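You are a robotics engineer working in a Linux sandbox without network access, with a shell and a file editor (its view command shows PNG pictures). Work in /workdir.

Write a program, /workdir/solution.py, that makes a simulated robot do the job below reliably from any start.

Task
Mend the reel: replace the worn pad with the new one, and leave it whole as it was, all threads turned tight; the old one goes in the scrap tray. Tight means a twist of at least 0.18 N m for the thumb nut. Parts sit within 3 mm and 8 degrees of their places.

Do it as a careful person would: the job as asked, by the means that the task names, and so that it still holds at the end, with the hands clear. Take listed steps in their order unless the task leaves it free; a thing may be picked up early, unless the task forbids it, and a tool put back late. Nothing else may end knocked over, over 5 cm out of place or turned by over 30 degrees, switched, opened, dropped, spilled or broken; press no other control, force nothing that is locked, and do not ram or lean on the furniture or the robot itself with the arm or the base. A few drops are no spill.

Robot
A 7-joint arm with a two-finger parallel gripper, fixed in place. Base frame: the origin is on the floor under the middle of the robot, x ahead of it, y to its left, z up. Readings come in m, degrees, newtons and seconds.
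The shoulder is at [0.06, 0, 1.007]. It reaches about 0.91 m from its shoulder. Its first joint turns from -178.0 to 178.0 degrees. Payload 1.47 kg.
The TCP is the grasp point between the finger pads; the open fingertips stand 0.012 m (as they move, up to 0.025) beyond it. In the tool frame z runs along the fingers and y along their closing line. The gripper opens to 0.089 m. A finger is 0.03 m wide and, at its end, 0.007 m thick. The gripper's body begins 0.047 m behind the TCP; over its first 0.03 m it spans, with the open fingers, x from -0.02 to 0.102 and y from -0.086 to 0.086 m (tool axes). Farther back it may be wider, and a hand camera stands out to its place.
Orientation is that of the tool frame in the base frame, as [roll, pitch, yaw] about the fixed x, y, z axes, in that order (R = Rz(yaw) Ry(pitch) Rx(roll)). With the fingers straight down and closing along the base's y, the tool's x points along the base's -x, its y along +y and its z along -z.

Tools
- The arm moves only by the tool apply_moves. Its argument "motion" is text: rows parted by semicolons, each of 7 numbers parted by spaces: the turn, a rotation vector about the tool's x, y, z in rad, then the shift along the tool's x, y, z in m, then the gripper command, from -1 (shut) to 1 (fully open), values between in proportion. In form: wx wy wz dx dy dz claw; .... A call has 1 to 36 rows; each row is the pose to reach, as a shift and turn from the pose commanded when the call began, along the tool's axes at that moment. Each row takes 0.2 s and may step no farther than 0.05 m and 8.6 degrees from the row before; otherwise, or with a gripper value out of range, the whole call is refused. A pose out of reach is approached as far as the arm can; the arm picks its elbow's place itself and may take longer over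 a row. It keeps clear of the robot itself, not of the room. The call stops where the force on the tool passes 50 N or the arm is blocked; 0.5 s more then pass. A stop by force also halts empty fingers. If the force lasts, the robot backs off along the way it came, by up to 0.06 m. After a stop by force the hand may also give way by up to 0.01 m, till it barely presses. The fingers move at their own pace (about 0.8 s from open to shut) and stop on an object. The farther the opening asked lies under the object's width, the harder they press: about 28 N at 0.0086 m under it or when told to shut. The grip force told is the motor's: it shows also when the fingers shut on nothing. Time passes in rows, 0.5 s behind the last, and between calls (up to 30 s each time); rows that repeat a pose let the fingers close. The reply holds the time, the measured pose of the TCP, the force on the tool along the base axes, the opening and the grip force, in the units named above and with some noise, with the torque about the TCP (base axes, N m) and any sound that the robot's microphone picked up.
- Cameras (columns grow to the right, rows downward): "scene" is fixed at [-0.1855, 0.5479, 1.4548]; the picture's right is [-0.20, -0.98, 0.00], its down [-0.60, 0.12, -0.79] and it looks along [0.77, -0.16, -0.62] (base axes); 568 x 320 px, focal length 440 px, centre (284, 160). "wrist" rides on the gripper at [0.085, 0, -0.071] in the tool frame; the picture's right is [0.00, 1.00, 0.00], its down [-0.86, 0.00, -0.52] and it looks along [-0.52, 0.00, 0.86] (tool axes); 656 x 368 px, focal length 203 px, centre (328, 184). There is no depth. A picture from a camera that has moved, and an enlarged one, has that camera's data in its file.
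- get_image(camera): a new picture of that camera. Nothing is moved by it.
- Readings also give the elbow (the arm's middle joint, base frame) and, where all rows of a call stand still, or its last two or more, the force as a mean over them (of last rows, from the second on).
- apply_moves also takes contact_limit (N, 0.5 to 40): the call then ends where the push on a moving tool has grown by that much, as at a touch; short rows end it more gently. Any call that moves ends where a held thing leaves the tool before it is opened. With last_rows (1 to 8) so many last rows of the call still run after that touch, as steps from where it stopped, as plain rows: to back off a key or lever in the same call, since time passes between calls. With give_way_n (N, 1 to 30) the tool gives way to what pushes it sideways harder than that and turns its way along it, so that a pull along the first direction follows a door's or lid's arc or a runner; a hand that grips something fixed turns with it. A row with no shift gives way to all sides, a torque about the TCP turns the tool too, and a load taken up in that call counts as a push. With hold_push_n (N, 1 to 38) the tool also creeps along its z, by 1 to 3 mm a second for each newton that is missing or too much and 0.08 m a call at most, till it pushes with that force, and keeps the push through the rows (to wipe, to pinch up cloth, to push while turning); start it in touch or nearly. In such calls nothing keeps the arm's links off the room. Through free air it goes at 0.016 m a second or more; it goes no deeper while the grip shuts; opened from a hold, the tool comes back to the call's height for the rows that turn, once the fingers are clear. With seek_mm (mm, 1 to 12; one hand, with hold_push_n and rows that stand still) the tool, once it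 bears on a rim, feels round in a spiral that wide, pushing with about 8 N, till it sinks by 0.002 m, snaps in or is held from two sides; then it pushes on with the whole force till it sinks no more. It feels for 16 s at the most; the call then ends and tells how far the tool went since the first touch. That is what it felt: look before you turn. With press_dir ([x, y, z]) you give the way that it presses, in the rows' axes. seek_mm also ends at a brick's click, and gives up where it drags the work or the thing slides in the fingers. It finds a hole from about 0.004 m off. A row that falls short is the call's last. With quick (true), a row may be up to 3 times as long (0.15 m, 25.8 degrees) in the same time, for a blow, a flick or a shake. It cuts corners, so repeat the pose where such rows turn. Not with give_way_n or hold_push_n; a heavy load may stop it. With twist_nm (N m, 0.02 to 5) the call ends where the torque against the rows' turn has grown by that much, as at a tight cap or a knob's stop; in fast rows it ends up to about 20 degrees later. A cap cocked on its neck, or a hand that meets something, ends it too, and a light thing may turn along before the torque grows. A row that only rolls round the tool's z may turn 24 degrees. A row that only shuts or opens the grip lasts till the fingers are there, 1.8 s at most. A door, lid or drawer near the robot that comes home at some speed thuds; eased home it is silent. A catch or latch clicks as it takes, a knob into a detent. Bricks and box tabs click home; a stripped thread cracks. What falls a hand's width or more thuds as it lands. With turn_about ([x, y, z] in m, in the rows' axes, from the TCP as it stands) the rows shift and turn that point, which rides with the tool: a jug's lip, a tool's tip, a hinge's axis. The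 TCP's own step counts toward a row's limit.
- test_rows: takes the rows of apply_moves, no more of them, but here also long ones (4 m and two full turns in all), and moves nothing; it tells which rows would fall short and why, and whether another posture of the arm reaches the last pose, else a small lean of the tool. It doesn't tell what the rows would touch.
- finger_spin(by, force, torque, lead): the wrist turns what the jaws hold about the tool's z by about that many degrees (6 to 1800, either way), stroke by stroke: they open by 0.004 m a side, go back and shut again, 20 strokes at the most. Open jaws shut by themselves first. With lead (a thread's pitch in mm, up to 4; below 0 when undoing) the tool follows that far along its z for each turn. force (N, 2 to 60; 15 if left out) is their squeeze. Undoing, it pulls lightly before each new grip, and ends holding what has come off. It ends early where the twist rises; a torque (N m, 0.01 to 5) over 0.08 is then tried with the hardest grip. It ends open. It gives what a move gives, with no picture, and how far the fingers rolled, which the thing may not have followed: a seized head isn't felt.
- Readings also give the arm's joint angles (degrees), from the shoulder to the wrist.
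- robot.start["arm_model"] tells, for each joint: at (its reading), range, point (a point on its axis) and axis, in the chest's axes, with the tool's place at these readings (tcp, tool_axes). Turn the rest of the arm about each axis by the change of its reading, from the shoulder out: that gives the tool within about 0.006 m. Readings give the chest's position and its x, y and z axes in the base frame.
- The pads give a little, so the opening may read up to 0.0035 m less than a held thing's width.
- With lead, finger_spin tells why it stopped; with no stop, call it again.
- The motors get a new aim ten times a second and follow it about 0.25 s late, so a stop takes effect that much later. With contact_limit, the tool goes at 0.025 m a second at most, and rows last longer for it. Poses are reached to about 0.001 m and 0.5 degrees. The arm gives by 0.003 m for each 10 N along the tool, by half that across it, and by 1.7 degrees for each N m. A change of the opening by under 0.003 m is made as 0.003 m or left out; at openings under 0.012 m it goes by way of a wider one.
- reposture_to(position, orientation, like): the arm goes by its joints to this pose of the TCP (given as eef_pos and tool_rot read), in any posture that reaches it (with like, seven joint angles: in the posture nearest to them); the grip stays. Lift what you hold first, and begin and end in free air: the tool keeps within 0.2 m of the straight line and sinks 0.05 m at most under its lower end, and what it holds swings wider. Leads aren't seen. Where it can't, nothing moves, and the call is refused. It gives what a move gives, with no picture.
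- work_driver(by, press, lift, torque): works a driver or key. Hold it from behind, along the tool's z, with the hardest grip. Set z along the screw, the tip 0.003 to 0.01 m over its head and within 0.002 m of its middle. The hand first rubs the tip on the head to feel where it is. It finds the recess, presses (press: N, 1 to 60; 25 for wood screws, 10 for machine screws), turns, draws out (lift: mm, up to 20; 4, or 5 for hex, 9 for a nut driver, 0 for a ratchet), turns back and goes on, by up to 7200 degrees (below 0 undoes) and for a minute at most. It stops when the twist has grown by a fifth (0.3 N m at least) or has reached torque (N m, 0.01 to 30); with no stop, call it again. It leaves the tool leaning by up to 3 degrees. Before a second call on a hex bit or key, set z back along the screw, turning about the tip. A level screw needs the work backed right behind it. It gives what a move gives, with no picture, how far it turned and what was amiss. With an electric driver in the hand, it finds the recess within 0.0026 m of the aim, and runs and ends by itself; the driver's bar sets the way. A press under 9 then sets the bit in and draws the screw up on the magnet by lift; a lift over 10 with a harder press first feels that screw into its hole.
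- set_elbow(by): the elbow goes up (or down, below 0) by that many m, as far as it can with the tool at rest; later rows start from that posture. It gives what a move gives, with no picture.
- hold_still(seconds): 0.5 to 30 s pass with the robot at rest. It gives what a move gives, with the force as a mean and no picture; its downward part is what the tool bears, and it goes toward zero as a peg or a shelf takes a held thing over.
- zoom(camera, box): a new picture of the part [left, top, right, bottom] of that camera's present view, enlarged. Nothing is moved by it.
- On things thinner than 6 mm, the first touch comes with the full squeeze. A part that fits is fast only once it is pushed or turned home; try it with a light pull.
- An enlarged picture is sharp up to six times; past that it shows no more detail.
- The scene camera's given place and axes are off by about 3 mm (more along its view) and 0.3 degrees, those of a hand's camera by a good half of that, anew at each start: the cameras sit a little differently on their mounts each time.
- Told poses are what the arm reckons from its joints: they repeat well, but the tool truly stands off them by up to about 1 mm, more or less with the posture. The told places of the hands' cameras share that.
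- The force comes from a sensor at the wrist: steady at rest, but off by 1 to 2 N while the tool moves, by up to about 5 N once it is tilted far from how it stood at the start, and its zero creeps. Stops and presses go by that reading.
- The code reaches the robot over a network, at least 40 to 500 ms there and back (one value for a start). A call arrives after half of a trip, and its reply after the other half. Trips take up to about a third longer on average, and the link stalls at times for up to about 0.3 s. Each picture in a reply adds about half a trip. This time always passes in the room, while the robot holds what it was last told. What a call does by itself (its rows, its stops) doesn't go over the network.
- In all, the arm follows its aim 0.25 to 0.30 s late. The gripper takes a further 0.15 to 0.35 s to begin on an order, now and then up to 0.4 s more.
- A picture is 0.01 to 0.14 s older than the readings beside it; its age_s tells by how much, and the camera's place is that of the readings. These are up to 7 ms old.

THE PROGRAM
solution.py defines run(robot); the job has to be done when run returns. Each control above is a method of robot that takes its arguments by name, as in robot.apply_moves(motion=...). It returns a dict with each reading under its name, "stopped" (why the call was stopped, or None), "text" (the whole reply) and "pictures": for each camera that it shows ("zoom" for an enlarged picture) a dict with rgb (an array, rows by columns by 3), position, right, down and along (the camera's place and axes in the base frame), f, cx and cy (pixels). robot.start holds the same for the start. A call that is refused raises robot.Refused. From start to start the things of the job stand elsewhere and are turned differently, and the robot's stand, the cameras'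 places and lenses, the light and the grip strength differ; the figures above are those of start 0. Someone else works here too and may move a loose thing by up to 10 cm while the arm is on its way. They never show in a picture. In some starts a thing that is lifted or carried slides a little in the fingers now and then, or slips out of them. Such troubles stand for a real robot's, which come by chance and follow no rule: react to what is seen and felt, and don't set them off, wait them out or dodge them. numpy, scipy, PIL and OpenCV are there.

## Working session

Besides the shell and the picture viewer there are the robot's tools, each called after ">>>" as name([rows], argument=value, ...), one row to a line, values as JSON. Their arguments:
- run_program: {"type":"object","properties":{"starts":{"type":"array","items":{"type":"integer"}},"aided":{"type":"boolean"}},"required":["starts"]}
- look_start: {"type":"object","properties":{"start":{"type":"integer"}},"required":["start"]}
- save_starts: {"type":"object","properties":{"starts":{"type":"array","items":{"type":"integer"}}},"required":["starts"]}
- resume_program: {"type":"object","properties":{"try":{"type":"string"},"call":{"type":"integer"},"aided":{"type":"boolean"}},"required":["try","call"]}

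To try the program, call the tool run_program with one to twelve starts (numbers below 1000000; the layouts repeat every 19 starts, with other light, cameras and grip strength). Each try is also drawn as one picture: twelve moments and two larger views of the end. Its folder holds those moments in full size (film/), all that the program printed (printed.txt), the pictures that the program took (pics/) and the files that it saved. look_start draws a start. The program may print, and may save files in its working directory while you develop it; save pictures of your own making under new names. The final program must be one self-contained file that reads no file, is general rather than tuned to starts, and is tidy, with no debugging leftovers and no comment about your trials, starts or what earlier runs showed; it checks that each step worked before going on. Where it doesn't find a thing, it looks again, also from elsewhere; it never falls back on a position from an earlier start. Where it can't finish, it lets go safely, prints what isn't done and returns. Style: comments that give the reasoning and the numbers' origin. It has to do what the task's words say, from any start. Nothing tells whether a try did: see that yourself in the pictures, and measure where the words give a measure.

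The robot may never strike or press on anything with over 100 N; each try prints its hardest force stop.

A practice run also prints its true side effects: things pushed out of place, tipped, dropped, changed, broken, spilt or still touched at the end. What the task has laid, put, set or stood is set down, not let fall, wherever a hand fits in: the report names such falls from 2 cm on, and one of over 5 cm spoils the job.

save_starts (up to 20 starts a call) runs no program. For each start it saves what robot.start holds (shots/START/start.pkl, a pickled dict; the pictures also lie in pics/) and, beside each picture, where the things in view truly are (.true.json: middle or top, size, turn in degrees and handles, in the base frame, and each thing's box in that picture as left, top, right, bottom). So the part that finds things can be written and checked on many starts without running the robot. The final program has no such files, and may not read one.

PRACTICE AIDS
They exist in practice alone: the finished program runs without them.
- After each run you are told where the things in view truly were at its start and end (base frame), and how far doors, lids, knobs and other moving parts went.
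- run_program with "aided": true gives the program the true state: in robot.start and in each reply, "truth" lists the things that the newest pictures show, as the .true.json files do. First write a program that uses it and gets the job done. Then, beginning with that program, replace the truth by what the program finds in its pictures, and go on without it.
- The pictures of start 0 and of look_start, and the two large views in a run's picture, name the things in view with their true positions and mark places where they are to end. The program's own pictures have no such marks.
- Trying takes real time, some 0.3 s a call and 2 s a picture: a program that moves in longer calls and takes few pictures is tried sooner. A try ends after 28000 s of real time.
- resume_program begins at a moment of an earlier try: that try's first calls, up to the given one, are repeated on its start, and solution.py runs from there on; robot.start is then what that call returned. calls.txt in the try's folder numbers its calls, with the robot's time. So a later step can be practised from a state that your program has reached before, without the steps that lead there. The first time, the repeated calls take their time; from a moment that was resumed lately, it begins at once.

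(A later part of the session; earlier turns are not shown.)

```bash
cd /workdir && cat src/p5_job.py; cat dev/harness.py dev/tail.py
```

```text
# ---------------------------------------------------------------------------------- handling

def hand_points(gap):
    """Points on the outer faces of the fingers and on the underside of the palm, in tool axes."""
    fingers = [(x, side * (gap / 2 + 0.008 + max(0, back - 0.012)), fingertip(gap) - back)
               for x in (-0.015, 0, 0.015) for side in (-1, 1) for back in (0, 0.012, 0.03)]
    palm = itertools.product(np.linspace(-0.02, 0.102, 7), np.linspace(-0.086, 0.086, 9), [-0.047])
    return np.array([*fingers, *palm])


def grip_place(part, pose, tool):
    """The TCP that holds a part: at its usual depth, or past its middle if it stands on edge."""
    axis, along = pose[0][:, 2], tool[:, 2]
    askew = 1 - abs(axis @ along)
    tips = pose[1] + axis * (part.spare + askew * (part.height / 2 - part.spare)) + along * askew * 0.006
    tips[2] = max(tips[2], TABLE + 0.0015 + 0.015 * abs(tool[2, 0]))     # a finger is 0.03 wide
    return tips - along * fingertip(part.width)


class Job(Bench):
    """The handling of the parts.  Each method checks its result and raises Trouble if it is amiss."""

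    @property
    def swing(self):
        """The lean of the hand at which the held part is level."""
        return float(np.degrees(np.arctan2(self.hold[0][0, 2], -self.hold[0][2, 2])))

    def on_spindle(self, pose):
        return apart(pose[1], self.reel) < 0.005

    def forget(self, part):
        if part in self.stack:
            self.stack.remove(part)
        return self.poses.pop(part, None)

    def crowding(self, points, part):
        """A cost for having these points of the hand in or near other things."""
        cost = 0.1 * self.table.cluttered(points).sum()
        for shape, pose in self.poses.items():
            top = pose[1][2] + sag(shape, pose[0]) + (shape.band[1] if shape is BASE else shape.height)
            for margin in (0.002, 0.006, 0.014) if shape is not part else ():
                near = covers(shape, pose, points, margin) & (points[:, 2] < top + margin)
                if shape is TRAY:             # only its walls are in the way
                    near &= ~covers(shape, pose, points, -margin - 0.003)
                cost += 0.02 / margin * near.any()
        return cost

    def attitude(self, part, pose, extra=0.0):
        """Heading and lean for taking a part at a pose, or for laying it there with extra lean."""
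        hand, options = hand_points(part.opening), []
        for side in np.arange(-155, 156, 5):
            heading = bearing(pose[1]) + side
            ahead, across, upward = pose[0][:, 2] @ turn_by(UP * np.radians(heading))
            square = np.degrees(np.arctan2(-ahead, upward)) if upward > 0.5 else 0.0
            for stretch in (0, -20, 20):      # leaning outward brings far places within reach
                lean = float(np.clip(square + extra + stretch, -20, 45))
                tool = hand_axes(heading, lean)
                tcp = grip_place(part, pose, hand_axes(heading, lean - extra))
                # The fingers have to close across the part's axis.  The camera is best kept on the
                # robot's side, away from the leaflet, and a lean should point away from the robot.
                cost = (self.crowding(tcp + hand @ tool.T, part) + 40 * abs(across)
                        + 0.2 * abs(square + extra - lean) + 1000 * max(0, overreach(tcp + UP * 0.04, tool))
                        + abs(side - 155) / 300 + 0.1 * max(0, -lean * np.cos(np.radians(side))))
                options.append((cost, heading, lean, overreach(tcp, tool)))
        _, heading, lean, beyond = min(options)
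        if beyond > 0:
            raise Trouble('the %s is out of reach' % part.name)
        return heading, lean

    def travel(self, place, heading, lean=0.0):
        """Go to a place of the TCP: low over the bare table, higher near the reel and unknown things."""
        arm = self.arm
        way = np.linspace(arm.aim, place, int(apart(arm.aim, place) / 0.02) + 2)
        if arm.part:
            way[:, 2] = np.interp(apart(way, self.reel), [0.105, 0.135], [CARRY_HIGH, CARRY_LOW])
            way[:, 2] += arm.tcp[2] - self.underside
        else:
            way[:, 2] = HOVER
        beside = way[:, None] + 0.03 * circle(8)
        if apart(arm.aim, place) > 0.05 and self.table.cluttered(beside[2:-2]).all(-1).any():
            way[:, 2] = OVERLOOK - 0.06
        way = [within_reach(point) for point in way[:-1]] + [at(place, max(place[2], way[-1, 2]))]
        if way[0][2] < arm.aim[2]:            # no need to come down before setting off
            way = way[1:]
        if overreach(way[-1], hand_axes(heading, lean)) > 0:
            way[-1] = within_reach(way[-1])
        arm.move(*way, heading=heading, lean=lean, step=0.03)

    def over_reel(self):
        if not self.arm.part:
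            self.arm.rise()
        self.travel(at(self.reel, 0), bearing(self.reel) + SIDE, self.swing if self.arm.part else 0.0)

    def whereabouts(self, shape):
        """Poses at which a loose thing may be: where it was, close by, then anywhere."""
        last = self.poses.get(shape)
        middle = last[1] if last else self.arm.tcp
        if last:
            yield last
        self.arm.rise(HOVER + 0.03)
        self.poses.pop(shape, None)
        yield from itertools.islice(self.candidates(self.arm.look(), shape, middle, 0.12), 3)
        yield from self.hunt(shape, middle)

    def confirm(self, shape, pose):
        """Look closely at a thing that should be near this pose.  Returns its true pose, or None."""
        view = self.arm.look(cage(shape, pose, 0.025))
        guesses = search(view, shape, pose[1] - UP * sag(shape, pose[0]), 0, [pose[0]], count=1)
        for axes, origin in self.recognise(view, shape, guesses):
            if tilt_of(axes) < 4 and abs(origin[2] - TABLE) < 0.003:
                origin = at(origin, TABLE)
            self.poses[shape] = axes if tilt_of(axes) > 4 or shape is TRAY else LEVEL, origin
            return self.poses[shape]
        return None

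    def approach(self, part):
        """Bring the open fingers just over a loose part; the last look comes as late as it can."""
        arm = self.arm
        for pose in self.whereabouts(part):
            heading, lean = self.attitude(part, pose)
            arm.rise()
            self.travel(grip_place(part, pose, hand_axes(heading, lean)), heading, lean)
            if pose := self.confirm(part, pose):
                heading, lean = self.attitude(part, pose)
                place = grip_place(part, pose, hand_axes(heading, lean))
                top = pose[1][2] + sag(part, pose[0]) + part.height * pose[0][2, 2]
                low = max(top, SPINDLE_TOP if apart(place, self.reel) < 0.06 else 0) + 0.035
                arm.move(at(place, min(arm.aim[2], low + 0.04)), at(place, low), heading=heading, lean=lean,
                         gap=part.opening)
                if pose := self.confirm(part, pose):
                    return pose
        raise Trouble('the %s was not found' % part.name)

    def close_round(self, part, pose):
        """Lower the open fingers round a part."""
        arm = self.arm
        place = grip_place(part, pose, arm.aim_axes)
        if apart(place, arm.aim) > 0.0005 or arm.opening != part.opening:
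            arm.move(at(place, arm.aim[2]), lean=arm.lean, gap=part.opening)
        if abs(place[2] - arm.aim[2]) > 0.0005 and arm.feel(place, 5) and arm.tcp[2] > place[2] + 0.003:
            raise Trouble('the fingers landed on something at the ' + part.name)

    def check_grip(self, part):
        # The pads give up to 0.0035, and the nut is 0.002 narrower across its flats.
        if not -0.006 < self.arm.gap - part.width < 0.003:
            raise Trouble('the fingers did not get hold of the ' + part.name)

    def take(self, part, pose):
        """Count the part that the fingers have closed on as held, and lift it clear."""
        arm = self.arm
        self.check_grip(part)
        axes, origin = pose
        if axes[:, 2] @ (arm.axes[:, 0] - arm.axes[:, 2] * 2) < 0:      # on edge, either face may be the top
            axes, origin = axes @ FLIP, origin + axes[:, 2] * part.height
        axis = axes[:, 2] @ arm.axes
        self.hold = turn_by([0, -np.arctan2(axis[0], -axis[2]), 0]) @ FLIP, (origin - arm.tcp) @ arm.axes * [1, 0, 1]
        self.forget(part)
        arm.part = part
        self.lift()
        if not self.see_held():
            raise Trouble('the %s is not to be seen in the fingers' % part.name)

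    def lift(self):
        """Straight up, by feel, since the part may still be on the spindle."""
        arm = self.arm
        height = CARRY_HIGH if apart(arm.tcp, self.reel) < 0.06 else self.underside + 0.015
        if height > self.underside + 0.001 and arm.feel(arm.aim + UP * (height - self.underside), 6):
            raise Trouble('the %s caught on something' % arm.part.name)

    def fetch(self, part):
        if part in self.stack:
            if part is NUT:
                return self.unscrew()
            self.over_reel()
            self.check_top(part)
            pose = self.poses[part]
        else:
            pose = self.approach(part)
        self.close_round(part, pose)
        self.arm.grip(0)
        self.take(part, pose)

    def check_top(self, part):
        """See that the part is the top of the stack, at its height; if not, it counts as loose."""
        level = self.nut_level if part is NUT else part.seat
        met = self.see_reel(top=0.002)
        if met[part] < FOUND or abs(self.poses[part][1][2] - level) > 0.003:
            self.forget(part)
            raise Trouble('the %s is not in its place on the spindle' % part.name)

    def carry(self, place):
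        """Bring the held part over a place, as level as the hand can hold it."""
        arm = self.arm
        heading, lean = self.attitude(arm.part, (LEVEL, place), self.swing)
        self.travel(place - at(hand_axes(heading, lean) @ self.hold[1], 0), heading, lean)
        self.see_held()

    def set_down(self, place):
        """Lower the held part till it bears on the surface at place, and only then let go."""
        arm, part = self.arm, self.arm.part
        arm.move(arm.aim + at(place - self.held[1], place[2] + 0.02 - self.underside), lean=arm.lean)
        touched = arm.feel(arm.aim + UP * (place[2] - 0.006 - self.underside), 3)
        doubt = 0.003 if self.see_held() and tilt_of(self.held[0]) < 10 else 0.015
        if not touched or self.underside > place[2] + doubt:
            self.table.block(place, part.radius)
            raise Trouble('something is under the ' + part.name)
        place = at(self.held[1], place[2])
        arm.release(part.opening)
        arm.rise()
        self.poses[part] = LEVEL, place
        if not self.confirm(part, self.poses[part]):
            raise Trouble('the %s does not lie where it was put' % part.name)

    def park(self, part):
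        """Lay a part on the bare table, leaving room for those that have yet to come off."""
        waiting = self.stack[1:] if WORN in self.stack else []
        place = self.table.spots([part] + waiting, self.poses)[part]
        self.carry(place)
        self.set_down(place)

    def scrap(self, part):
        """Lay a part in the middle of the tray, which is measured from right above."""
        for pose in self.whereabouts(TRAY):
            self.poses[TRAY] = pose
            self.carry(at(pose[1], TRAY_FLOOR))
            if pose := self.confirm(TRAY, pose):
                self.set_down(at(pose[1], TRAY_FLOOR))
                if not covers(TRAY, pose, self.poses[part][1], -part.radius):
                    raise Trouble('the %s is not inside the tray' % part.name)
                return
        raise Trouble('the scrap tray was not found')

    def centre(self):
        """Bring the held part level and over the spindle, seeing both from one place of the camera."""
        arm = self.arm
        for _ in range(4):
            if not self.see_held():
                raise Trouble('the %s is not to be seen in the fingers' % arm.part.name)
            self.see_reel()
            # The roll goes over the white flange's hub, the other parts over the spindle.
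            target = at(self.poses[WHITE][1] if arm.part is ROLL else self.reel, SPINDLE_TOP + 0.005)
            near = apart(target, self.held[1]) < 0.002 and abs(self.swing - arm.lean) < 2
            arm.move(target - hand_axes(arm.heading, self.swing) @ self.hold[1], lean=self.swing)
            if near:
                return
        raise Trouble('the %s could not be centred' % arm.part.name)

    def lower_to(self, seat, radius):
        """Feel the held part down the spindle.  It may catch on the tip, the ledge and the hub."""
        arm = self.arm
        caught = np.inf
        for _ in range(5):
            touched = arm.feel(arm.aim + UP * (min(seat - self.underside, 0) - 0.003), 4)
            if abs(self.underside - seat) > 0.0015:     # it may have slid in the fingers
                self.see_held()
            if self.underside < seat + 0.002:
                if touched:
                    return True
            elif self.underside > caught - 0.001:
                break
            else:
                caught = self.underside
                arm.wiggle(radius)
        return False

    def put_on(self, part):
        """Slip a part over the spindle and let go of it once it is down."""
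        arm, seat = self.arm, THREAD_START if part is NUT else part.seat
        self.over_reel()
        for radius in (0.001, 0.0016, 0.0025):          # the bores have 0.3 mm of play
            self.centre()
            if self.lower_to(seat, radius):
                break
            self.lift()
        else:
            raise Trouble('the %s does not go down the spindle' % part.name)
        if part is NUT:
            arm.turn(STROKE, hold_push_n=4)             # a light push lets the thread take it
            self.nut_level = self.underside
        self.stack.append(part)
        if part is NUT:
            arm.part = None
            return self.reach_nut(SIDE)
        arm.release(part.opening)
        arm.rise()
        self.check_top(part)

    def reach_nut(self, side):
        """Put the open fingers round the nut, with the wrist at one end of its range."""
        arm = self.arm
        if apart(arm.aim, self.reel) > 0.005 or abs(arm.lean) > 0.7:
            arm.release(NUT.opening)
            self.over_reel()
        arm.turn(arm.heading - bearing(self.reel) - side, gap=NUT.opening)
        self.check_top(NUT)
        self.nut_level = max(self.poses[NUT][1][2], NUT.seat)
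        self.close_round(NUT, (LEVEL, at(self.reel, self.nut_level)))

    def unscrew(self):
        """Undo the nut stroke by stroke, and near the thread's end try whether it lifts off."""
        arm = self.arm
        for _ in range(16):                             # the thread is seven strokes long
            self.reach_nut(-SIDE)
            arm.turn(-STROKE, -LEAD, gap=0)
            self.check_grip(NUT)
            self.nut_level = min(self.nut_level + LEAD, THREAD_START)
            if self.nut_level > THREAD_START - 0.0015 and not arm.feel(arm.aim + UP * 0.005, 3):
                return self.take(NUT, (LEVEL, arm.tcp - UP * NUT.drop))
        raise Trouble('the thumb nut does not come off')

    def run_down(self):
        """Screw the nut down till the twist rises; slowly near its seat, so as not to overshoot."""
        arm = self.arm
        for _ in range(14):
            self.reach_nut(SIDE)
            left = self.nut_level - NUT.seat
            if self.nut_level > THREAD_START - 0.0012:
                free = arm.turn(STROKE, gap=0, hold_push_n=4)
            else:
                free = arm.turn(STROKE, min(LEAD, left), gap=0, step=9.1 if left < 0.003 else 22.6, twist_nm=0.15)
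            self.check_grip(NUT)
            if not free:
                return
            self.nut_level -= min(LEAD, left)
        raise Trouble('the thumb nut does not go down')

    def tighten(self):
        """Run the nut down, then turn it on in small steps while reading the twist at the wrist."""
        arm = self.arm
        if NUT not in self.stack:
            self.shift(NUT, self.put_on)
        self.run_down()
        if arm.heading - bearing(self.reel) < 30 - SIDE:        # too little of the wrist's range is left
            arm.turn(-90, gap=NUT.opening)
            arm.grip(0)
        twists = [0.0]
        while np.mean(twists[-2:]) < TIGHT and len(twists) < 12:
            arm.turn(2)
            twists.append(arm.reply['ft_torque'][2])
        arm.release(NUT.opening)
        arm.rise()
        if np.mean(twists[-2:]) < 0.24:                 # the 0.18 that is asked, and the reading's doubt
            raise Trouble('the thumb nut is not tight yet')
        self.nut_level = NUT.seat
        self.check_top(NUT)

    def shift(self, part, deliver):
        """Fetch a part and deliver it.  One that sits badly in the fingers is laid down and taken anew."""
        if not self.arm.part:
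            self.fetch(part)
        slide = self.hold[1] - [0, 0, part.drop]
        if deliver != self.park and (abs(self.swing) > 8 or np.linalg.norm(slide) > 0.01):
            self.park(part)
            raise Trouble('the %s sat badly in the fingers' % part.name)
        deliver(part)

    def back_off(self):
        """Get clear after a trouble, keeping what is held."""
        arm = self.arm
        if arm.part:
            self.lift()
        else:
            arm.release(max(arm.gap + 0.012, NUT.opening))
            arm.rise()

    def persist(self, step, *arguments):
        """Do a step; after a trouble, look again and go on from how things are then."""
        for attempt in range(6):
            try:
                if attempt:
                    self.back_off()
                return step(*arguments)
            except Trouble as trouble:
                print('Trying again: %s.' % trouble)
        raise Trouble('six attempts failed')

    def prepare(self):
        self.find_reel()
        self.survey()
        self.calibrate()

    def withdraw(self):
        """Leave the hand empty and clear.  A held part is set down first, if need be right below."""
        arm = self.arm
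        for ending in (self.back_off, lambda: arm.part and self.park(arm.part),
                       lambda: arm.part and arm.feel(at(arm.aim, TABLE), 3), lambda: arm.part and arm.release(0.08),
                       lambda: arm.rise(0.95)):
            try:
                ending()
            except (Trouble, arm.robot.Refused) as trouble:
                print('While letting go: %s.' % trouble)


def run(robot):
    job = Job(robot)
    steps = [('find the reel, the new pad and the tray', job.prepare)]
    steps += [('take off the ' + part.name, job.shift, part, job.park) for part in (NUT, BLUE, ROLL, WHITE)]
    steps += [('lay the worn pad in the scrap tray', job.shift, WORN, job.scrap)]
    steps += [('put on the ' + part.name, job.shift, part, job.put_on) for part in (NEW, WHITE, ROLL, BLUE)]
    steps += [('screw the thumb nut on tight', job.tighten)]
    try:
        while steps:
            job.persist(*steps[0][1:])
            steps.pop(0)
        print('Done: the reel is whole with the new pad, the nut is tight and the worn pad is in the tray.')
    except (Trouble, robot.Refused) as trouble:
        print('Stopped, as %s.  Not done: %s.' % (trouble, '; '.join(step[0] for step in steps)))
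    job.withdraw()
import pickle, time, traceback
import numpy as _np
class Spy:
    """wraps the robot in practice: logs calls, keeps pictures with the truth"""
    def __init__(s,robot):
        s.r=robot; s.start=robot.start; s.Refused=robot.Refused; s.n=0; s.truth={}; s.pics=[]; s.tag=''; s.last=robot.start
        s.f=open('log.txt','w'); s.note(robot.start)
        for cam,p in robot.start.get('pictures',{}).items(): s.keep('start',cam,p)
    def log(s,*a): s.f.write(' '.join(map(str,a))+'\n'); s.f.flush()
    def note(s,r):
        for t in r.get('truth',[]) or []:
            if 'centre' in t: s.truth[t['name']]=dict(t,n=s.n)
    def keep(s,tag,cam,p):
        from scipy.spatial.transform import Rotation
        s.pics.append(dict(tag=tag,cam=cam,n=s.n,pic=p,p=_np.array(s.last['eef_pos']),R=Rotation.from_euler('xyz',s.last['tool_rot'],degrees=True).as_matrix(),gap=s.last['finger_gap'],truth=dict(s.truth)))
    def __getattr__(s,name):
        def call(**kw):
            t0=time.time(); r=getattr(s.r,name)(**kw); s.n+=1; s.note(r); dt=time.time()-t0
            if 'eef_pos' in r: s.last=r
            if name in('zoom','get_image'):
                for p in r['pictures'].values(): s.keep(s.tag,kw['camera'],p)
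                s.log(s.n,name,s.tag)
            elif name=='test_rows': s.log(s.n,name,r['text'][:300])
            else:
                extra=[l[:110] for l in r['text'].split('\n') if not l.startswith(('time_s','eef_pos','tool_rot','contact_force','ft_torque','finger_gap','gripper_force','joint angles','elbow','chest','joints allow','mean force','stopped'))]
                s.log(s.n,'[%.0fs]'%dt,name if name!='apply_moves' else 'mv%d'%(kw['motion'].count(';')+1),{k:v for k,v in kw.items() if k!='motion'} or '','t',r.get('time_s'),r.get('eef_pos'),r.get('tool_rot'),'F',r.get('contact_force'),'T',r.get('ft_torque'),'gap',r.get('finger_gap'),r.get('gripper_force'),'j7',r['joint angles'][6],('STOP '+r['stopped'][8:70]) if r['stopped'] else '',extra or '')
            return r
        return call
    def T(s,name): return _np.array(s.truth[name]['centre'])
    def show(s):
        for k,t in s.truth.items():
            if any(w in k for w in('reel','pad','roll','nut','tray')): s.log('   ',k,t['centre'],t['yaw'],t['tilt'],t['foot_top_z'],t['n'])
    def dump(s): pickle.dump(s.pics,open('log.pkl','wb'))

# ---- practice wrapper
import inspect as _inspect
_run, _fit, _print = run, fit, print
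def _where():
    names=[f.function for f in _inspect.stack(0)]
    return '>'.join(n for n in names[::-1] if hasattr(Job,n) and n not in('persist','shift'))
HOOK=None
def run(robot):
    global fit, print
    t0=time.time(); spy=Spy(robot)
    def fit(views,scene_of,spread,reach,mounted=False):
        x,met=_fit(views,scene_of,spread,reach,mounted); sc=scene_of(x); s=next(iter(sc)) if BASE not in sc else [q for q in sc if q in (WORN,NEW,WHITE,ROLL,BLUE,NUT,BASE) and q in JOB[0].stack+[BASE]][-1]
        spy.log('      fit',_where(),' '.join('%s %.2f'%(k.name.split()[0],m) for k,m in met.items() if m),'|',s.name,np.round(sc[s][1],4).tolist(),'tilt %.1f'%tilt_of(sc[s][0]),
                'reel %s yaw %.1f'%(np.round(sc[BASE][1][:2],4).tolist(),direction(sc[BASE][0][:,0])) if BASE in sc else '')
        spy.pics[-1].setdefault('fits',[]).append({k.name:(v,met[k]) for k,v in sc.items()}); spy.pics[-1]['mount']=JOB[0].arm.mount; spy.pics[-1]['tag']=_where()
        return x,met
    def print(*a):
        _print('t=%.0f n=%d'%(spy.last['time_s'],spy.n),*a); spy.log('PRINT',*a); spy.show()
    JOB=[]; init=Job.__init__
    def grab(self,r): JOB.append(self); init(self,r); HOOK and HOOK(self,spy)
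    Job.__init__=grab
    try: _run(spy)
    except Exception as e: spy.log(traceback.format_exc()); _print('EXC',repr(e)[:200],[f.name+':'+str(f.lineno) for f in traceback.extract_tb(e.__traceback__)][-4:])
    spy.dump(); _print('real min',round((time.time()-t0)/60))
```

>>> run_program(starts=[21,23,24,26,27,28,29,30,33,35,36,38], aided=true)

```text
start 21: the program ran to its end; ended at 516 s after 251 calls; force stops 0; side effects: none; picture: runs/012_start21/film.png
truly, at the start (base frame, m): reel base middle [0.436, 0.534, 0.789], turned -52.0 degrees; new pad middle [0.244, 0.553, 0.744], turned 88.0 degrees; white reel flange middle [0.436, 0.534, 0.79], turned -52.0 degrees; satin ribbon roll middle [0.436, 0.534, 0.795], turned -52.0 degrees; blue reel flange middle [0.436, 0.534, 0.816], turned -52.0 degrees; thumb nut middle [0.436, 0.534, 0.831], turned -52.0 degrees; scrap tray top [0.444, 0.283, 0.744], turned 116.0 degrees; green serger cone middle [-0.035, 0.771, 0.787], turned -135.0 degrees
truly, at the end (base frame, m): reel base middle [0.436, 0.534, 0.789], turned -52.0 degrees; white reel flange middle [0.436, 0.535, 0.79], turned -50.0 degrees; satin ribbon roll middle [0.436, 0.535, 0.795], turned -52.0 degrees; blue reel flange middle [0.436, 0.535, 0.816], turned -52.0 degrees; thumb nut middle [0.436, 0.534, 0.831], turned -16.0 degrees; worn pad middle [0.444, 0.284, 0.748], turned -73.0 degrees; scrap tray top [0.444, 0.283, 0.744], turned 116.0 degrees; leaflet middle [0.506, 0.76, 0.873], turned -40.0 degrees; scrap tray middle [0.444, 0.283, 0.75], turned 116.0 degrees; pink blossom middle [0.658, 0.262, 0.744], turned -135.0 degrees; leaf pair middle [0.583, 0.194, 0.744], turned -70.0 degrees
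t=513 n=249 Done: the reel is whole with the new pad, the nut is tight and the worn pad is in the tray.
real min 43

start 23: the program ran to its end; ended at 491 s after 259 calls; force stops 0; side effects: none; picture: runs/012_start23/film.png
truly, at the start (base frame, m): reel base middle [0.298, 0.462, 0.789], turned -83.0 degrees; new pad middle [0.502, 0.437, 0.744], turned 32.0 degrees; white reel flange middle [0.298, 0.462, 0.79], turned -83.0 degrees; satin ribbon roll middle [0.298, 0.462, 0.795], turned -83.0 degrees; blue reel flange middle [0.298, 0.462, 0.816], turned -83.0 degrees; thumb nut middle [0.298, 0.462, 0.831], turned -83.0 degrees; scrap tray top [0.553, 0.248, 0.744], turned -166.0 degrees; green serger cone middle [0.035, 0.7, 0.787], turned -135.0 degrees
truly, at the end (base frame, m): reel base middle [0.298, 0.462, 0.789], turned -83.0 degrees; white reel flange middle [0.298, 0.462, 0.79], turned -77.0 degrees; blue reel flange middle [0.297, 0.462, 0.816], turned -82.0 degrees; thumb nut middle [0.298, 0.462, 0.831], turned -14.0 degrees; worn pad middle [0.551, 0.248, 0.748], turned -177.0 degrees; scrap tray top [0.553, 0.248, 0.744], turned -166.0 degrees; leaflet middle [0.532, 0.717, 0.873], turned -35.0 degrees; scrap tray middle [0.553, 0.248, 0.75], turned -166.0 degrees; green serger cone middle [0.035, 0.7, 0.787], turned -135.0 degrees; thread mast middle [0.156, 0.82, 0.835], turned -135.0 degrees; mast block middle [0.156, 0.82, 0.76], turned -45.0 degrees
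t=488 n=257 Done: the reel is whole with the new pad, the nut is tight and the worn pad is in the tray.
real min 41

start 24: the program ran to its end; ended at 462 s after 250 calls; force stops 0; side effects: none; picture: runs/012_start24/film.png
truly, at the start (base frame, m): reel base middle [0.329, 0.589, 0.789], turned -45.0 degrees; new pad middle [0.541, 0.473, 0.744], turned -23.0 degrees; white reel flange middle [0.329, 0.589, 0.79], turned -45.0 degrees; satin ribbon roll middle [0.329, 0.589, 0.795], turned -45.0 degrees; blue reel flange middle [0.329, 0.589, 0.816], turned -45.0 degrees; thumb nut middle [0.329, 0.589, 0.831], turned -45.0 degrees; scrap tray top [0.5, 0.28, 0.744], turned 80.0 degrees; scrap tray middle [0.5, 0.28, 0.75], turned 80.0 degrees; flower center middle [0.597, 0.145, 0.748], turned -135.0 degrees
truly, at the end (base frame, m): reel base middle [0.329, 0.59, 0.789], turned -45.0 degrees; white reel flange middle [0.329, 0.59, 0.79], turned -67.0 degrees; satin ribbon roll middle [0.329, 0.591, 0.795], turned -38.0 degrees; blue reel flange middle [0.329, 0.59, 0.816], turned -44.0 degrees; thumb nut middle [0.329, 0.59, 0.831], turned -13.0 degrees; worn pad middle [0.5, 0.279, 0.748], turned -79.0 degrees; scrap tray top [0.5, 0.281, 0.744], turned 80.0 degrees; leaflet middle [0.619, 0.705, 0.873], turned -38.0 degrees; thread mast middle [0.155, 0.891, 0.835], turned -135.0 degrees; green serger cone middle [0.035, 0.771, 0.787], turned -135.0 degrees; mast block middle [0.155, 0.891, 0.76], turned -45.0 degrees; scrap tray middle [0.5, 0.281, 0.75], turned 80.0 degrees
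t=458 n=248 Done: the reel is whole with the new pad, the nut is tight and the worn pad is in the tray.
real min 41

start 26: the program ran to its end; ended at 408 s after 230 calls; force stops 0; side effects: none; picture: runs/012_start26/film.png
truly, at the start (base frame, m): reel base middle [0.174, 0.567, 0.789], turned -15.0 degrees; new pad middle [0.382, 0.456, 0.744], turned -85.0 degrees; white reel flange middle [0.174, 0.567, 0.79], turned -15.0 degrees; satin ribbon roll middle [0.174, 0.567, 0.795], turned -15.0 degrees; blue reel flange middle [0.174, 0.567, 0.816], turned -15.0 degrees; thumb nut middle [0.174, 0.567, 0.831], turned -15.0 degrees; scrap tray top [0.439, 0.286, 0.744], turned -65.0 degrees; green serger cone middle [-0.106, 0.7, 0.787], turned -135.0 degrees; thread mast middle [0.014, 0.82, 0.835], turned -135.0 degrees
truly, at the end (base frame, m): reel base middle [0.174, 0.567, 0.789], turned -15.0 degrees; white reel flange middle [0.175, 0.567, 0.79], turned -13.0 degrees; satin ribbon roll middle [0.175, 0.568, 0.795], turned -16.0 degrees; blue reel flange middle [0.174, 0.567, 0.816], turned -13.0 degrees; thumb nut middle [0.174, 0.567, 0.831], turned 21.0 degrees; worn pad middle [0.439, 0.287, 0.748], turned -61.0 degrees; scrap tray top [0.439, 0.286, 0.744], turned -65.0 degrees; leaflet middle [0.437, 0.632, 0.873], turned -46.0 degrees; thread mast middle [0.014, 0.82, 0.835], turned -135.0 degrees; green serger cone middle [-0.106, 0.7, 0.787], turned -135.0 degrees; mast block middle [0.014, 0.82, 0.76], turned -45.0 degrees; yellow serger cone middle [-0.12, 0.827, 0.787], turned -135.0 degrees; scrap tray middle [0.439, 0.286, 0.75], turned -65.0 degrees
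t=404 n=228 Done: the reel is whole with the new pad, the nut is tight and the worn pad is in the tray.
real min 38

start 27: the program ran to its end; ended at 427 s after 233 calls; force stops 0; side effects: none; picture: runs/012_start27/film.png
truly, at the start (base frame, m): reel base middle [0.342, 0.54, 0.789], turned -27.0 degrees; new pad middle [0.408, 0.364, 0.744], turned -92.0 degrees; white reel flange middle [0.342, 0.54, 0.79], turned -27.0 degrees; satin ribbon roll middle [0.342, 0.54, 0.795], turned -27.0 degrees; blue reel flange middle [0.342, 0.54, 0.816], turned -27.0 degrees; thumb nut middle [0.342, 0.54, 0.831], turned -27.0 degrees; scrap tray top [0.552, 0.29, 0.744], turned -35.0 degrees; scrap tray middle [0.552, 0.29, 0.75], turned -35.0 degrees
truly, at the end (base frame, m): reel base middle [0.342, 0.54, 0.789], turned -27.0 degrees; white reel flange middle [0.342, 0.541, 0.79], turned -27.0 degrees; blue reel flange middle [0.342, 0.54, 0.816], turned -27.0 degrees; thumb nut middle [0.342, 0.54, 0.831], turned 2.0 degrees; worn pad middle [0.552, 0.289, 0.748], turned -167.0 degrees; scrap tray top [0.552, 0.29, 0.744], turned -35.0 degrees; leaflet middle [0.55, 0.664, 0.873], turned -38.0 degrees; thread mast middle [0.155, 0.82, 0.835], turned -135.0 degrees; scrap tray middle [0.552, 0.29, 0.75], turned -35.0 degrees; green serger cone middle [0.035, 0.7, 0.787], turned -135.0 degrees; mast block middle [0.155, 0.82, 0.76], turned -45.0 degrees
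t=424 n=231 Done: the reel is whole with the new pad, the nut is tight and the worn pad is in the tray.
real min 37

start 28: the program ran to its end; ended at 399 s after 234 calls; force stops 0; side effects: none; picture: runs/012_start28/film.png
truly, at the start (base frame, m): reel base middle [0.236, 0.421, 0.789], turned -107.0 degrees; new pad middle [0.469, 0.107, 0.744], turned 97.0 degrees; white reel flange middle [0.236, 0.421, 0.79], turned -107.0 degrees; blue reel flange middle [0.236, 0.421, 0.816], turned -107.0 degrees; thumb nut middle [0.236, 0.421, 0.831], turned -107.0 degrees; scrap tray top [0.474, 0.294, 0.744], turned 2.0 degrees; scrap tray middle [0.474, 0.294, 0.75], turned 2.0 degrees; flower center middle [0.527, 0.004, 0.748], turned -135.0 degrees
truly, at the end (base frame, m): reel base middle [0.236, 0.422, 0.789], turned -107.0 degrees; white reel flange middle [0.236, 0.422, 0.79], turned -108.0 degrees; blue reel flange middle [0.236, 0.422, 0.816], turned -105.0 degrees; thumb nut middle [0.236, 0.422, 0.831], turned -82.0 degrees; worn pad middle [0.474, 0.294, 0.748], turned 138.0 degrees; scrap tray top [0.474, 0.294, 0.744], turned 2.0 degrees; scrap tray middle [0.474, 0.294, 0.75], turned 2.0 degrees; thread mast middle [0.085, 0.75, 0.835], turned -135.0 degrees; leaflet middle [0.519, 0.651, 0.873], turned -49.0 degrees; green serger cone middle [-0.035, 0.629, 0.787], turned -135.0 degrees; mast block middle [0.085, 0.75, 0.76], turned -45.0 degrees
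t=395 n=232 Done: the reel is whole with the new pad, the nut is tight and the worn pad is in the tray.
real min 35

start 29: the program ran to its end; ended at 451 s after 239 calls; force stops 0; side effects: none; picture: runs/012_start29/film.png
truly, at the start (base frame, m): reel base middle [0.297, 0.518, 0.789], turned -40.0 degrees; new pad middle [0.45, 0.296, 0.744], turned 82.0 degrees; white reel flange middle [0.297, 0.518, 0.79], turned -40.0 degrees; satin ribbon roll middle [0.297, 0.518, 0.795], turned -40.0 degrees; blue reel flange middle [0.297, 0.518, 0.816], turned -40.0 degrees; thumb nut middle [0.297, 0.518, 0.831], turned -40.0 degrees; scrap tray top [0.52, 0.439, 0.744], turned -137.0 degrees; flower center middle [0.597, 0.145, 0.748], turned -135.0 degrees; leaf pair middle [0.651, 0.085, 0.744], turned -35.0 degrees; leaf pair middle [0.654, 0.195, 0.744], turned -70.0 degrees
truly, at the end (base frame, m): reel base middle [0.297, 0.518, 0.789], turned -40.0 degrees; white reel flange middle [0.297, 0.518, 0.79], turned -39.0 degrees; satin ribbon roll middle [0.298, 0.519, 0.795], turned -34.0 degrees; blue reel flange middle [0.297, 0.518, 0.816], turned -40.0 degrees; thumb nut middle [0.297, 0.518, 0.831], turned -2.0 degrees; worn pad middle [0.52, 0.438, 0.748], turned -114.0 degrees; scrap tray top [0.52, 0.439, 0.744], turned -137.0 degrees; scrap tray middle [0.52, 0.439, 0.75], turned -137.0 degrees; leaflet middle [0.583, 0.757, 0.873], turned -53.0 degrees; thread mast middle [0.155, 0.891, 0.835], turned -135.0 degrees; mast block middle [0.155, 0.891, 0.76], turned -45.0 degrees
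t=448 n=237 Done: the reel is whole with the new pad, the nut is tight and the worn pad is in the tray.
real min 42

start 30: the program ran to its end; ended at 546 s after 282 calls; force stops 1, the hardest at 50 N; side effects: none; picture: runs/012_start30/film.png
truly, at the start (base frame, m): reel base middle [0.525, 0.5, 0.789], turned -60.0 degrees; new pad middle [0.484, 0.186, 0.744], turned 109.0 degrees; white reel flange middle [0.525, 0.5, 0.79], turned -60.0 degrees; satin ribbon roll middle [0.525, 0.5, 0.795], turned -60.0 degrees; blue reel flange middle [0.525, 0.5, 0.816], turned -60.0 degrees; thumb nut middle [0.525, 0.5, 0.831], turned -60.0 degrees; scrap tray top [0.629, 0.328, 0.744], turned 155.0 degrees; green serger cone middle [0.106, 0.629, 0.787], turned -135.0 degrees; thread mast middle [0.226, 0.75, 0.835], turned -135.0 degrees
truly, at the end (base frame, m): reel base middle [0.525, 0.5, 0.789], turned -60.0 degrees; white reel flange middle [0.526, 0.5, 0.79], turned -60.0 degrees; satin ribbon roll middle [0.527, 0.501, 0.795], turned -59.0 degrees; blue reel flange middle [0.526, 0.5, 0.816], turned -59.0 degrees; thumb nut middle [0.525, 0.5, 0.831], turned -24.0 degrees; worn pad middle [0.629, 0.329, 0.748], turned 137.0 degrees; scrap tray top [0.629, 0.328, 0.744], turned 155.0 degrees; leaflet middle [0.703, 0.654, 0.873], turned -45.0 degrees; scrap tray middle [0.629, 0.328, 0.75], turned 155.0 degrees; thread mast middle [0.226, 0.75, 0.835], turned -135.0 degrees; mast block middle [0.226, 0.75, 0.76], turned -45.0 degrees
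t=208 n=105 Trying again: the worn pad slipped out of the fingers.
t=245 n=127 Trying again: the worn pad sat badly in the fingers.
t=542 n=280 Done: the reel is whole with the new pad, the nut is tight and the worn pad is in the tray.
real min 44

start 33: the program ran to its end; ended at 410 s after 260 calls; force stops 0; side effects: none; picture: runs/012_start33/film.png
truly, at the start (base frame, m): reel base middle [0.23, 0.472, 0.789], turned -57.0 degrees; new pad middle [0.335, 0.373, 0.744], turned 117.0 degrees; white reel flange middle [0.23, 0.472, 0.79], turned -57.0 degrees; satin ribbon roll middle [0.23, 0.472, 0.795], turned -57.0 degrees; blue reel flange middle [0.23, 0.472, 0.816], turned -57.0 degrees; thumb nut middle [0.23, 0.472, 0.831], turned -57.0 degrees; scrap tray top [0.483, 0.303, 0.744], turned -6.0 degrees; scrap tray middle [0.483, 0.303, 0.75], turned -6.0 degrees; leaf pair middle [0.583, 0.124, 0.744], turned -70.0 degrees; flower center middle [0.527, 0.074, 0.748], turned -135.0 degrees; pink blossom middle [0.658, 0.191, 0.744], turned -135.0 degrees; leaf pair middle [0.58, 0.014, 0.744], turned -35.0 degrees; flower center middle [0.647, 0.053, 0.748], turned -135.0 degrees; purple blossom middle [0.711, 0.117, 0.744], turned -118.0 degrees
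truly, at the end (base frame, m): reel base middle [0.23, 0.472, 0.789], turned -57.0 degrees; white reel flange middle [0.23, 0.472, 0.79], turned -59.0 degrees; satin ribbon roll middle [0.23, 0.473, 0.795], turned -54.0 degrees; blue reel flange middle [0.23, 0.472, 0.816], turned -63.0 degrees; thumb nut middle [0.23, 0.472, 0.831], turned -108.0 degrees; worn pad middle [0.49, 0.304, 0.748], turned -153.0 degrees; scrap tray top [0.491, 0.304, 0.744], turned -6.0 degrees; leaflet middle [0.443, 0.739, 0.873], turned -29.0 degrees; scrap tray middle [0.491, 0.304, 0.75], turned -6.0 degrees; green serger cone middle [-0.035, 0.7, 0.787], turned -135.0 degrees; thread mast middle [0.085, 0.82, 0.835], turned -135.0 degrees; mast block middle [0.085, 0.82, 0.76], turned -45.0 degrees
t=189 n=111 Trying again: the worn pad does not lie where it was put.
t=407 n=258 Done: the reel is whole with the new pad, the nut is tight and the worn pad is in the tray.
real min 35

start 35: the program ran to its end; ended at 415 s after 235 calls; force stops 0; side effects: none; picture: runs/012_start35/film.png
truly, at the start (base frame, m): reel base middle [0.175, 0.459, 0.789], turned -27.0 degrees; new pad middle [0.298, 0.345, 0.744], turned 66.0 degrees; white reel flange middle [0.175, 0.459, 0.79], turned -27.0 degrees; satin ribbon roll middle [0.175, 0.459, 0.795], turned -27.0 degrees; blue reel flange middle [0.175, 0.459, 0.816], turned -27.0 degrees; thumb nut middle [0.175, 0.459, 0.831], turned -27.0 degrees; scrap tray top [0.502, 0.294, 0.744], turned 107.0 degrees; scrap tray middle [0.502, 0.294, 0.75], turned 107.0 degrees
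truly, at the end (base frame, m): reel base middle [0.175, 0.459, 0.789], turned -27.0 degrees; white reel flange middle [0.175, 0.459, 0.79], turned 17.0 degrees; satin ribbon roll middle [0.174, 0.458, 0.795], turned -26.0 degrees; blue reel flange middle [0.175, 0.459, 0.816], turned -26.0 degrees; thumb nut middle [0.175, 0.459, 0.831], turned 15.0 degrees; worn pad middle [0.503, 0.294, 0.748], turned -68.0 degrees; scrap tray top [0.502, 0.294, 0.744], turned 107.0 degrees; leaflet middle [0.405, 0.699, 0.873], turned -35.0 degrees; green serger cone middle [-0.071, 0.735, 0.787], turned -135.0 degrees; scrap tray middle [0.502, 0.294, 0.75], turned 107.0 degrees; thread mast middle [0.049, 0.856, 0.835], turned -135.0 degrees
t=412 n=233 Done: the reel is whole with the new pad, the nut is tight and the worn pad is in the tray.
real min 38

start 36: the program ran to its end; ended at 394 s after 243 calls; force stops 0; side effects: none; picture: runs/012_start36/film.png
truly, at the start (base frame, m): reel base middle [0.414, 0.596, 0.789], turned 25.0 degrees; new pad middle [0.342, 0.423, 0.744], turned 21.0 degrees; white reel flange middle [0.414, 0.596, 0.79], turned 25.0 degrees; satin ribbon roll middle [0.414, 0.596, 0.795], turned 25.0 degrees; blue reel flange middle [0.414, 0.596, 0.816], turned 25.0 degrees; thumb nut middle [0.414, 0.596, 0.831], turned 25.0 degrees; scrap tray top [0.587, 0.469, 0.744], turned -32.0 degrees
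truly, at the end (base frame, m): reel base middle [0.414, 0.596, 0.789], turned 25.0 degrees; white reel flange middle [0.414, 0.596, 0.79], turned 23.0 degrees; satin ribbon roll middle [0.414, 0.596, 0.795], turned 24.0 degrees; blue reel flange middle [0.415, 0.596, 0.816], turned 24.0 degrees; thumb nut middle [0.414, 0.596, 0.831], turned 44.0 degrees; worn pad middle [0.587, 0.469, 0.748], turned -111.0 degrees; scrap tray top [0.587, 0.469, 0.744], turned -32.0 degrees; scrap tray middle [0.587, 0.469, 0.75], turned -32.0 degrees; leaflet middle [0.626, 0.803, 0.873], turned -51.0 degrees; thread mast middle [0.155, 0.891, 0.835], turned -135.0 degrees; mast block middle [0.155, 0.891, 0.76], turned -45.0 degrees
t=391 n=241 Done: the reel is whole with the new pad, the nut is tight and the worn pad is in the tray.
real min 35

start 38: the program ran to its end; ended at 502 s after 256 calls; force stops 0; side effects: none; picture: runs/012_start38/film.png
truly, at the start (base frame, m): reel base middle [0.443, 0.56, 0.789], turned -80.0 degrees; new pad middle [0.553, 0.438, 0.744], turned 175.0 degrees; white reel flange middle [0.443, 0.56, 0.79], turned -80.0 degrees; blue reel flange middle [0.443, 0.56, 0.816], turned -80.0 degrees; thumb nut middle [0.443, 0.56, 0.831], turned -80.0 degrees; scrap tray top [0.602, 0.305, 0.744], turned -30.0 degrees; thread mast middle [0.191, 0.785, 0.835], turned -135.0 degrees; green serger cone middle [0.071, 0.665, 0.787], turned -135.0 degrees
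truly, at the end (base frame, m): reel base middle [0.443, 0.561, 0.789], turned -80.0 degrees; white reel flange middle [0.443, 0.561, 0.79], turned -77.0 degrees; blue reel flange middle [0.443, 0.561, 0.816], turned -79.0 degrees; thumb nut middle [0.443, 0.561, 0.831], turned -94.0 degrees; worn pad middle [0.601, 0.304, 0.748], turned 153.0 degrees; scrap tray top [0.602, 0.305, 0.744], turned -30.0 degrees; leaflet middle [0.607, 0.695, 0.873], turned -45.0 degrees; thread mast middle [0.191, 0.785, 0.835], turned -135.0 degrees; scrap tray middle [0.602, 0.305, 0.75], turned -30.0 degrees; mast block middle [0.191, 0.785, 0.76], turned -45.0 degrees; green serger cone middle [0.071, 0.665, 0.787], turned -135.0 degrees
t=185 n=92 Trying again: the white flange slipped out of the fingers.
t=498 n=254 Done: the reel is whole with the new pad, the nut is tight and the worn pad is in the tray.
real min 44
```

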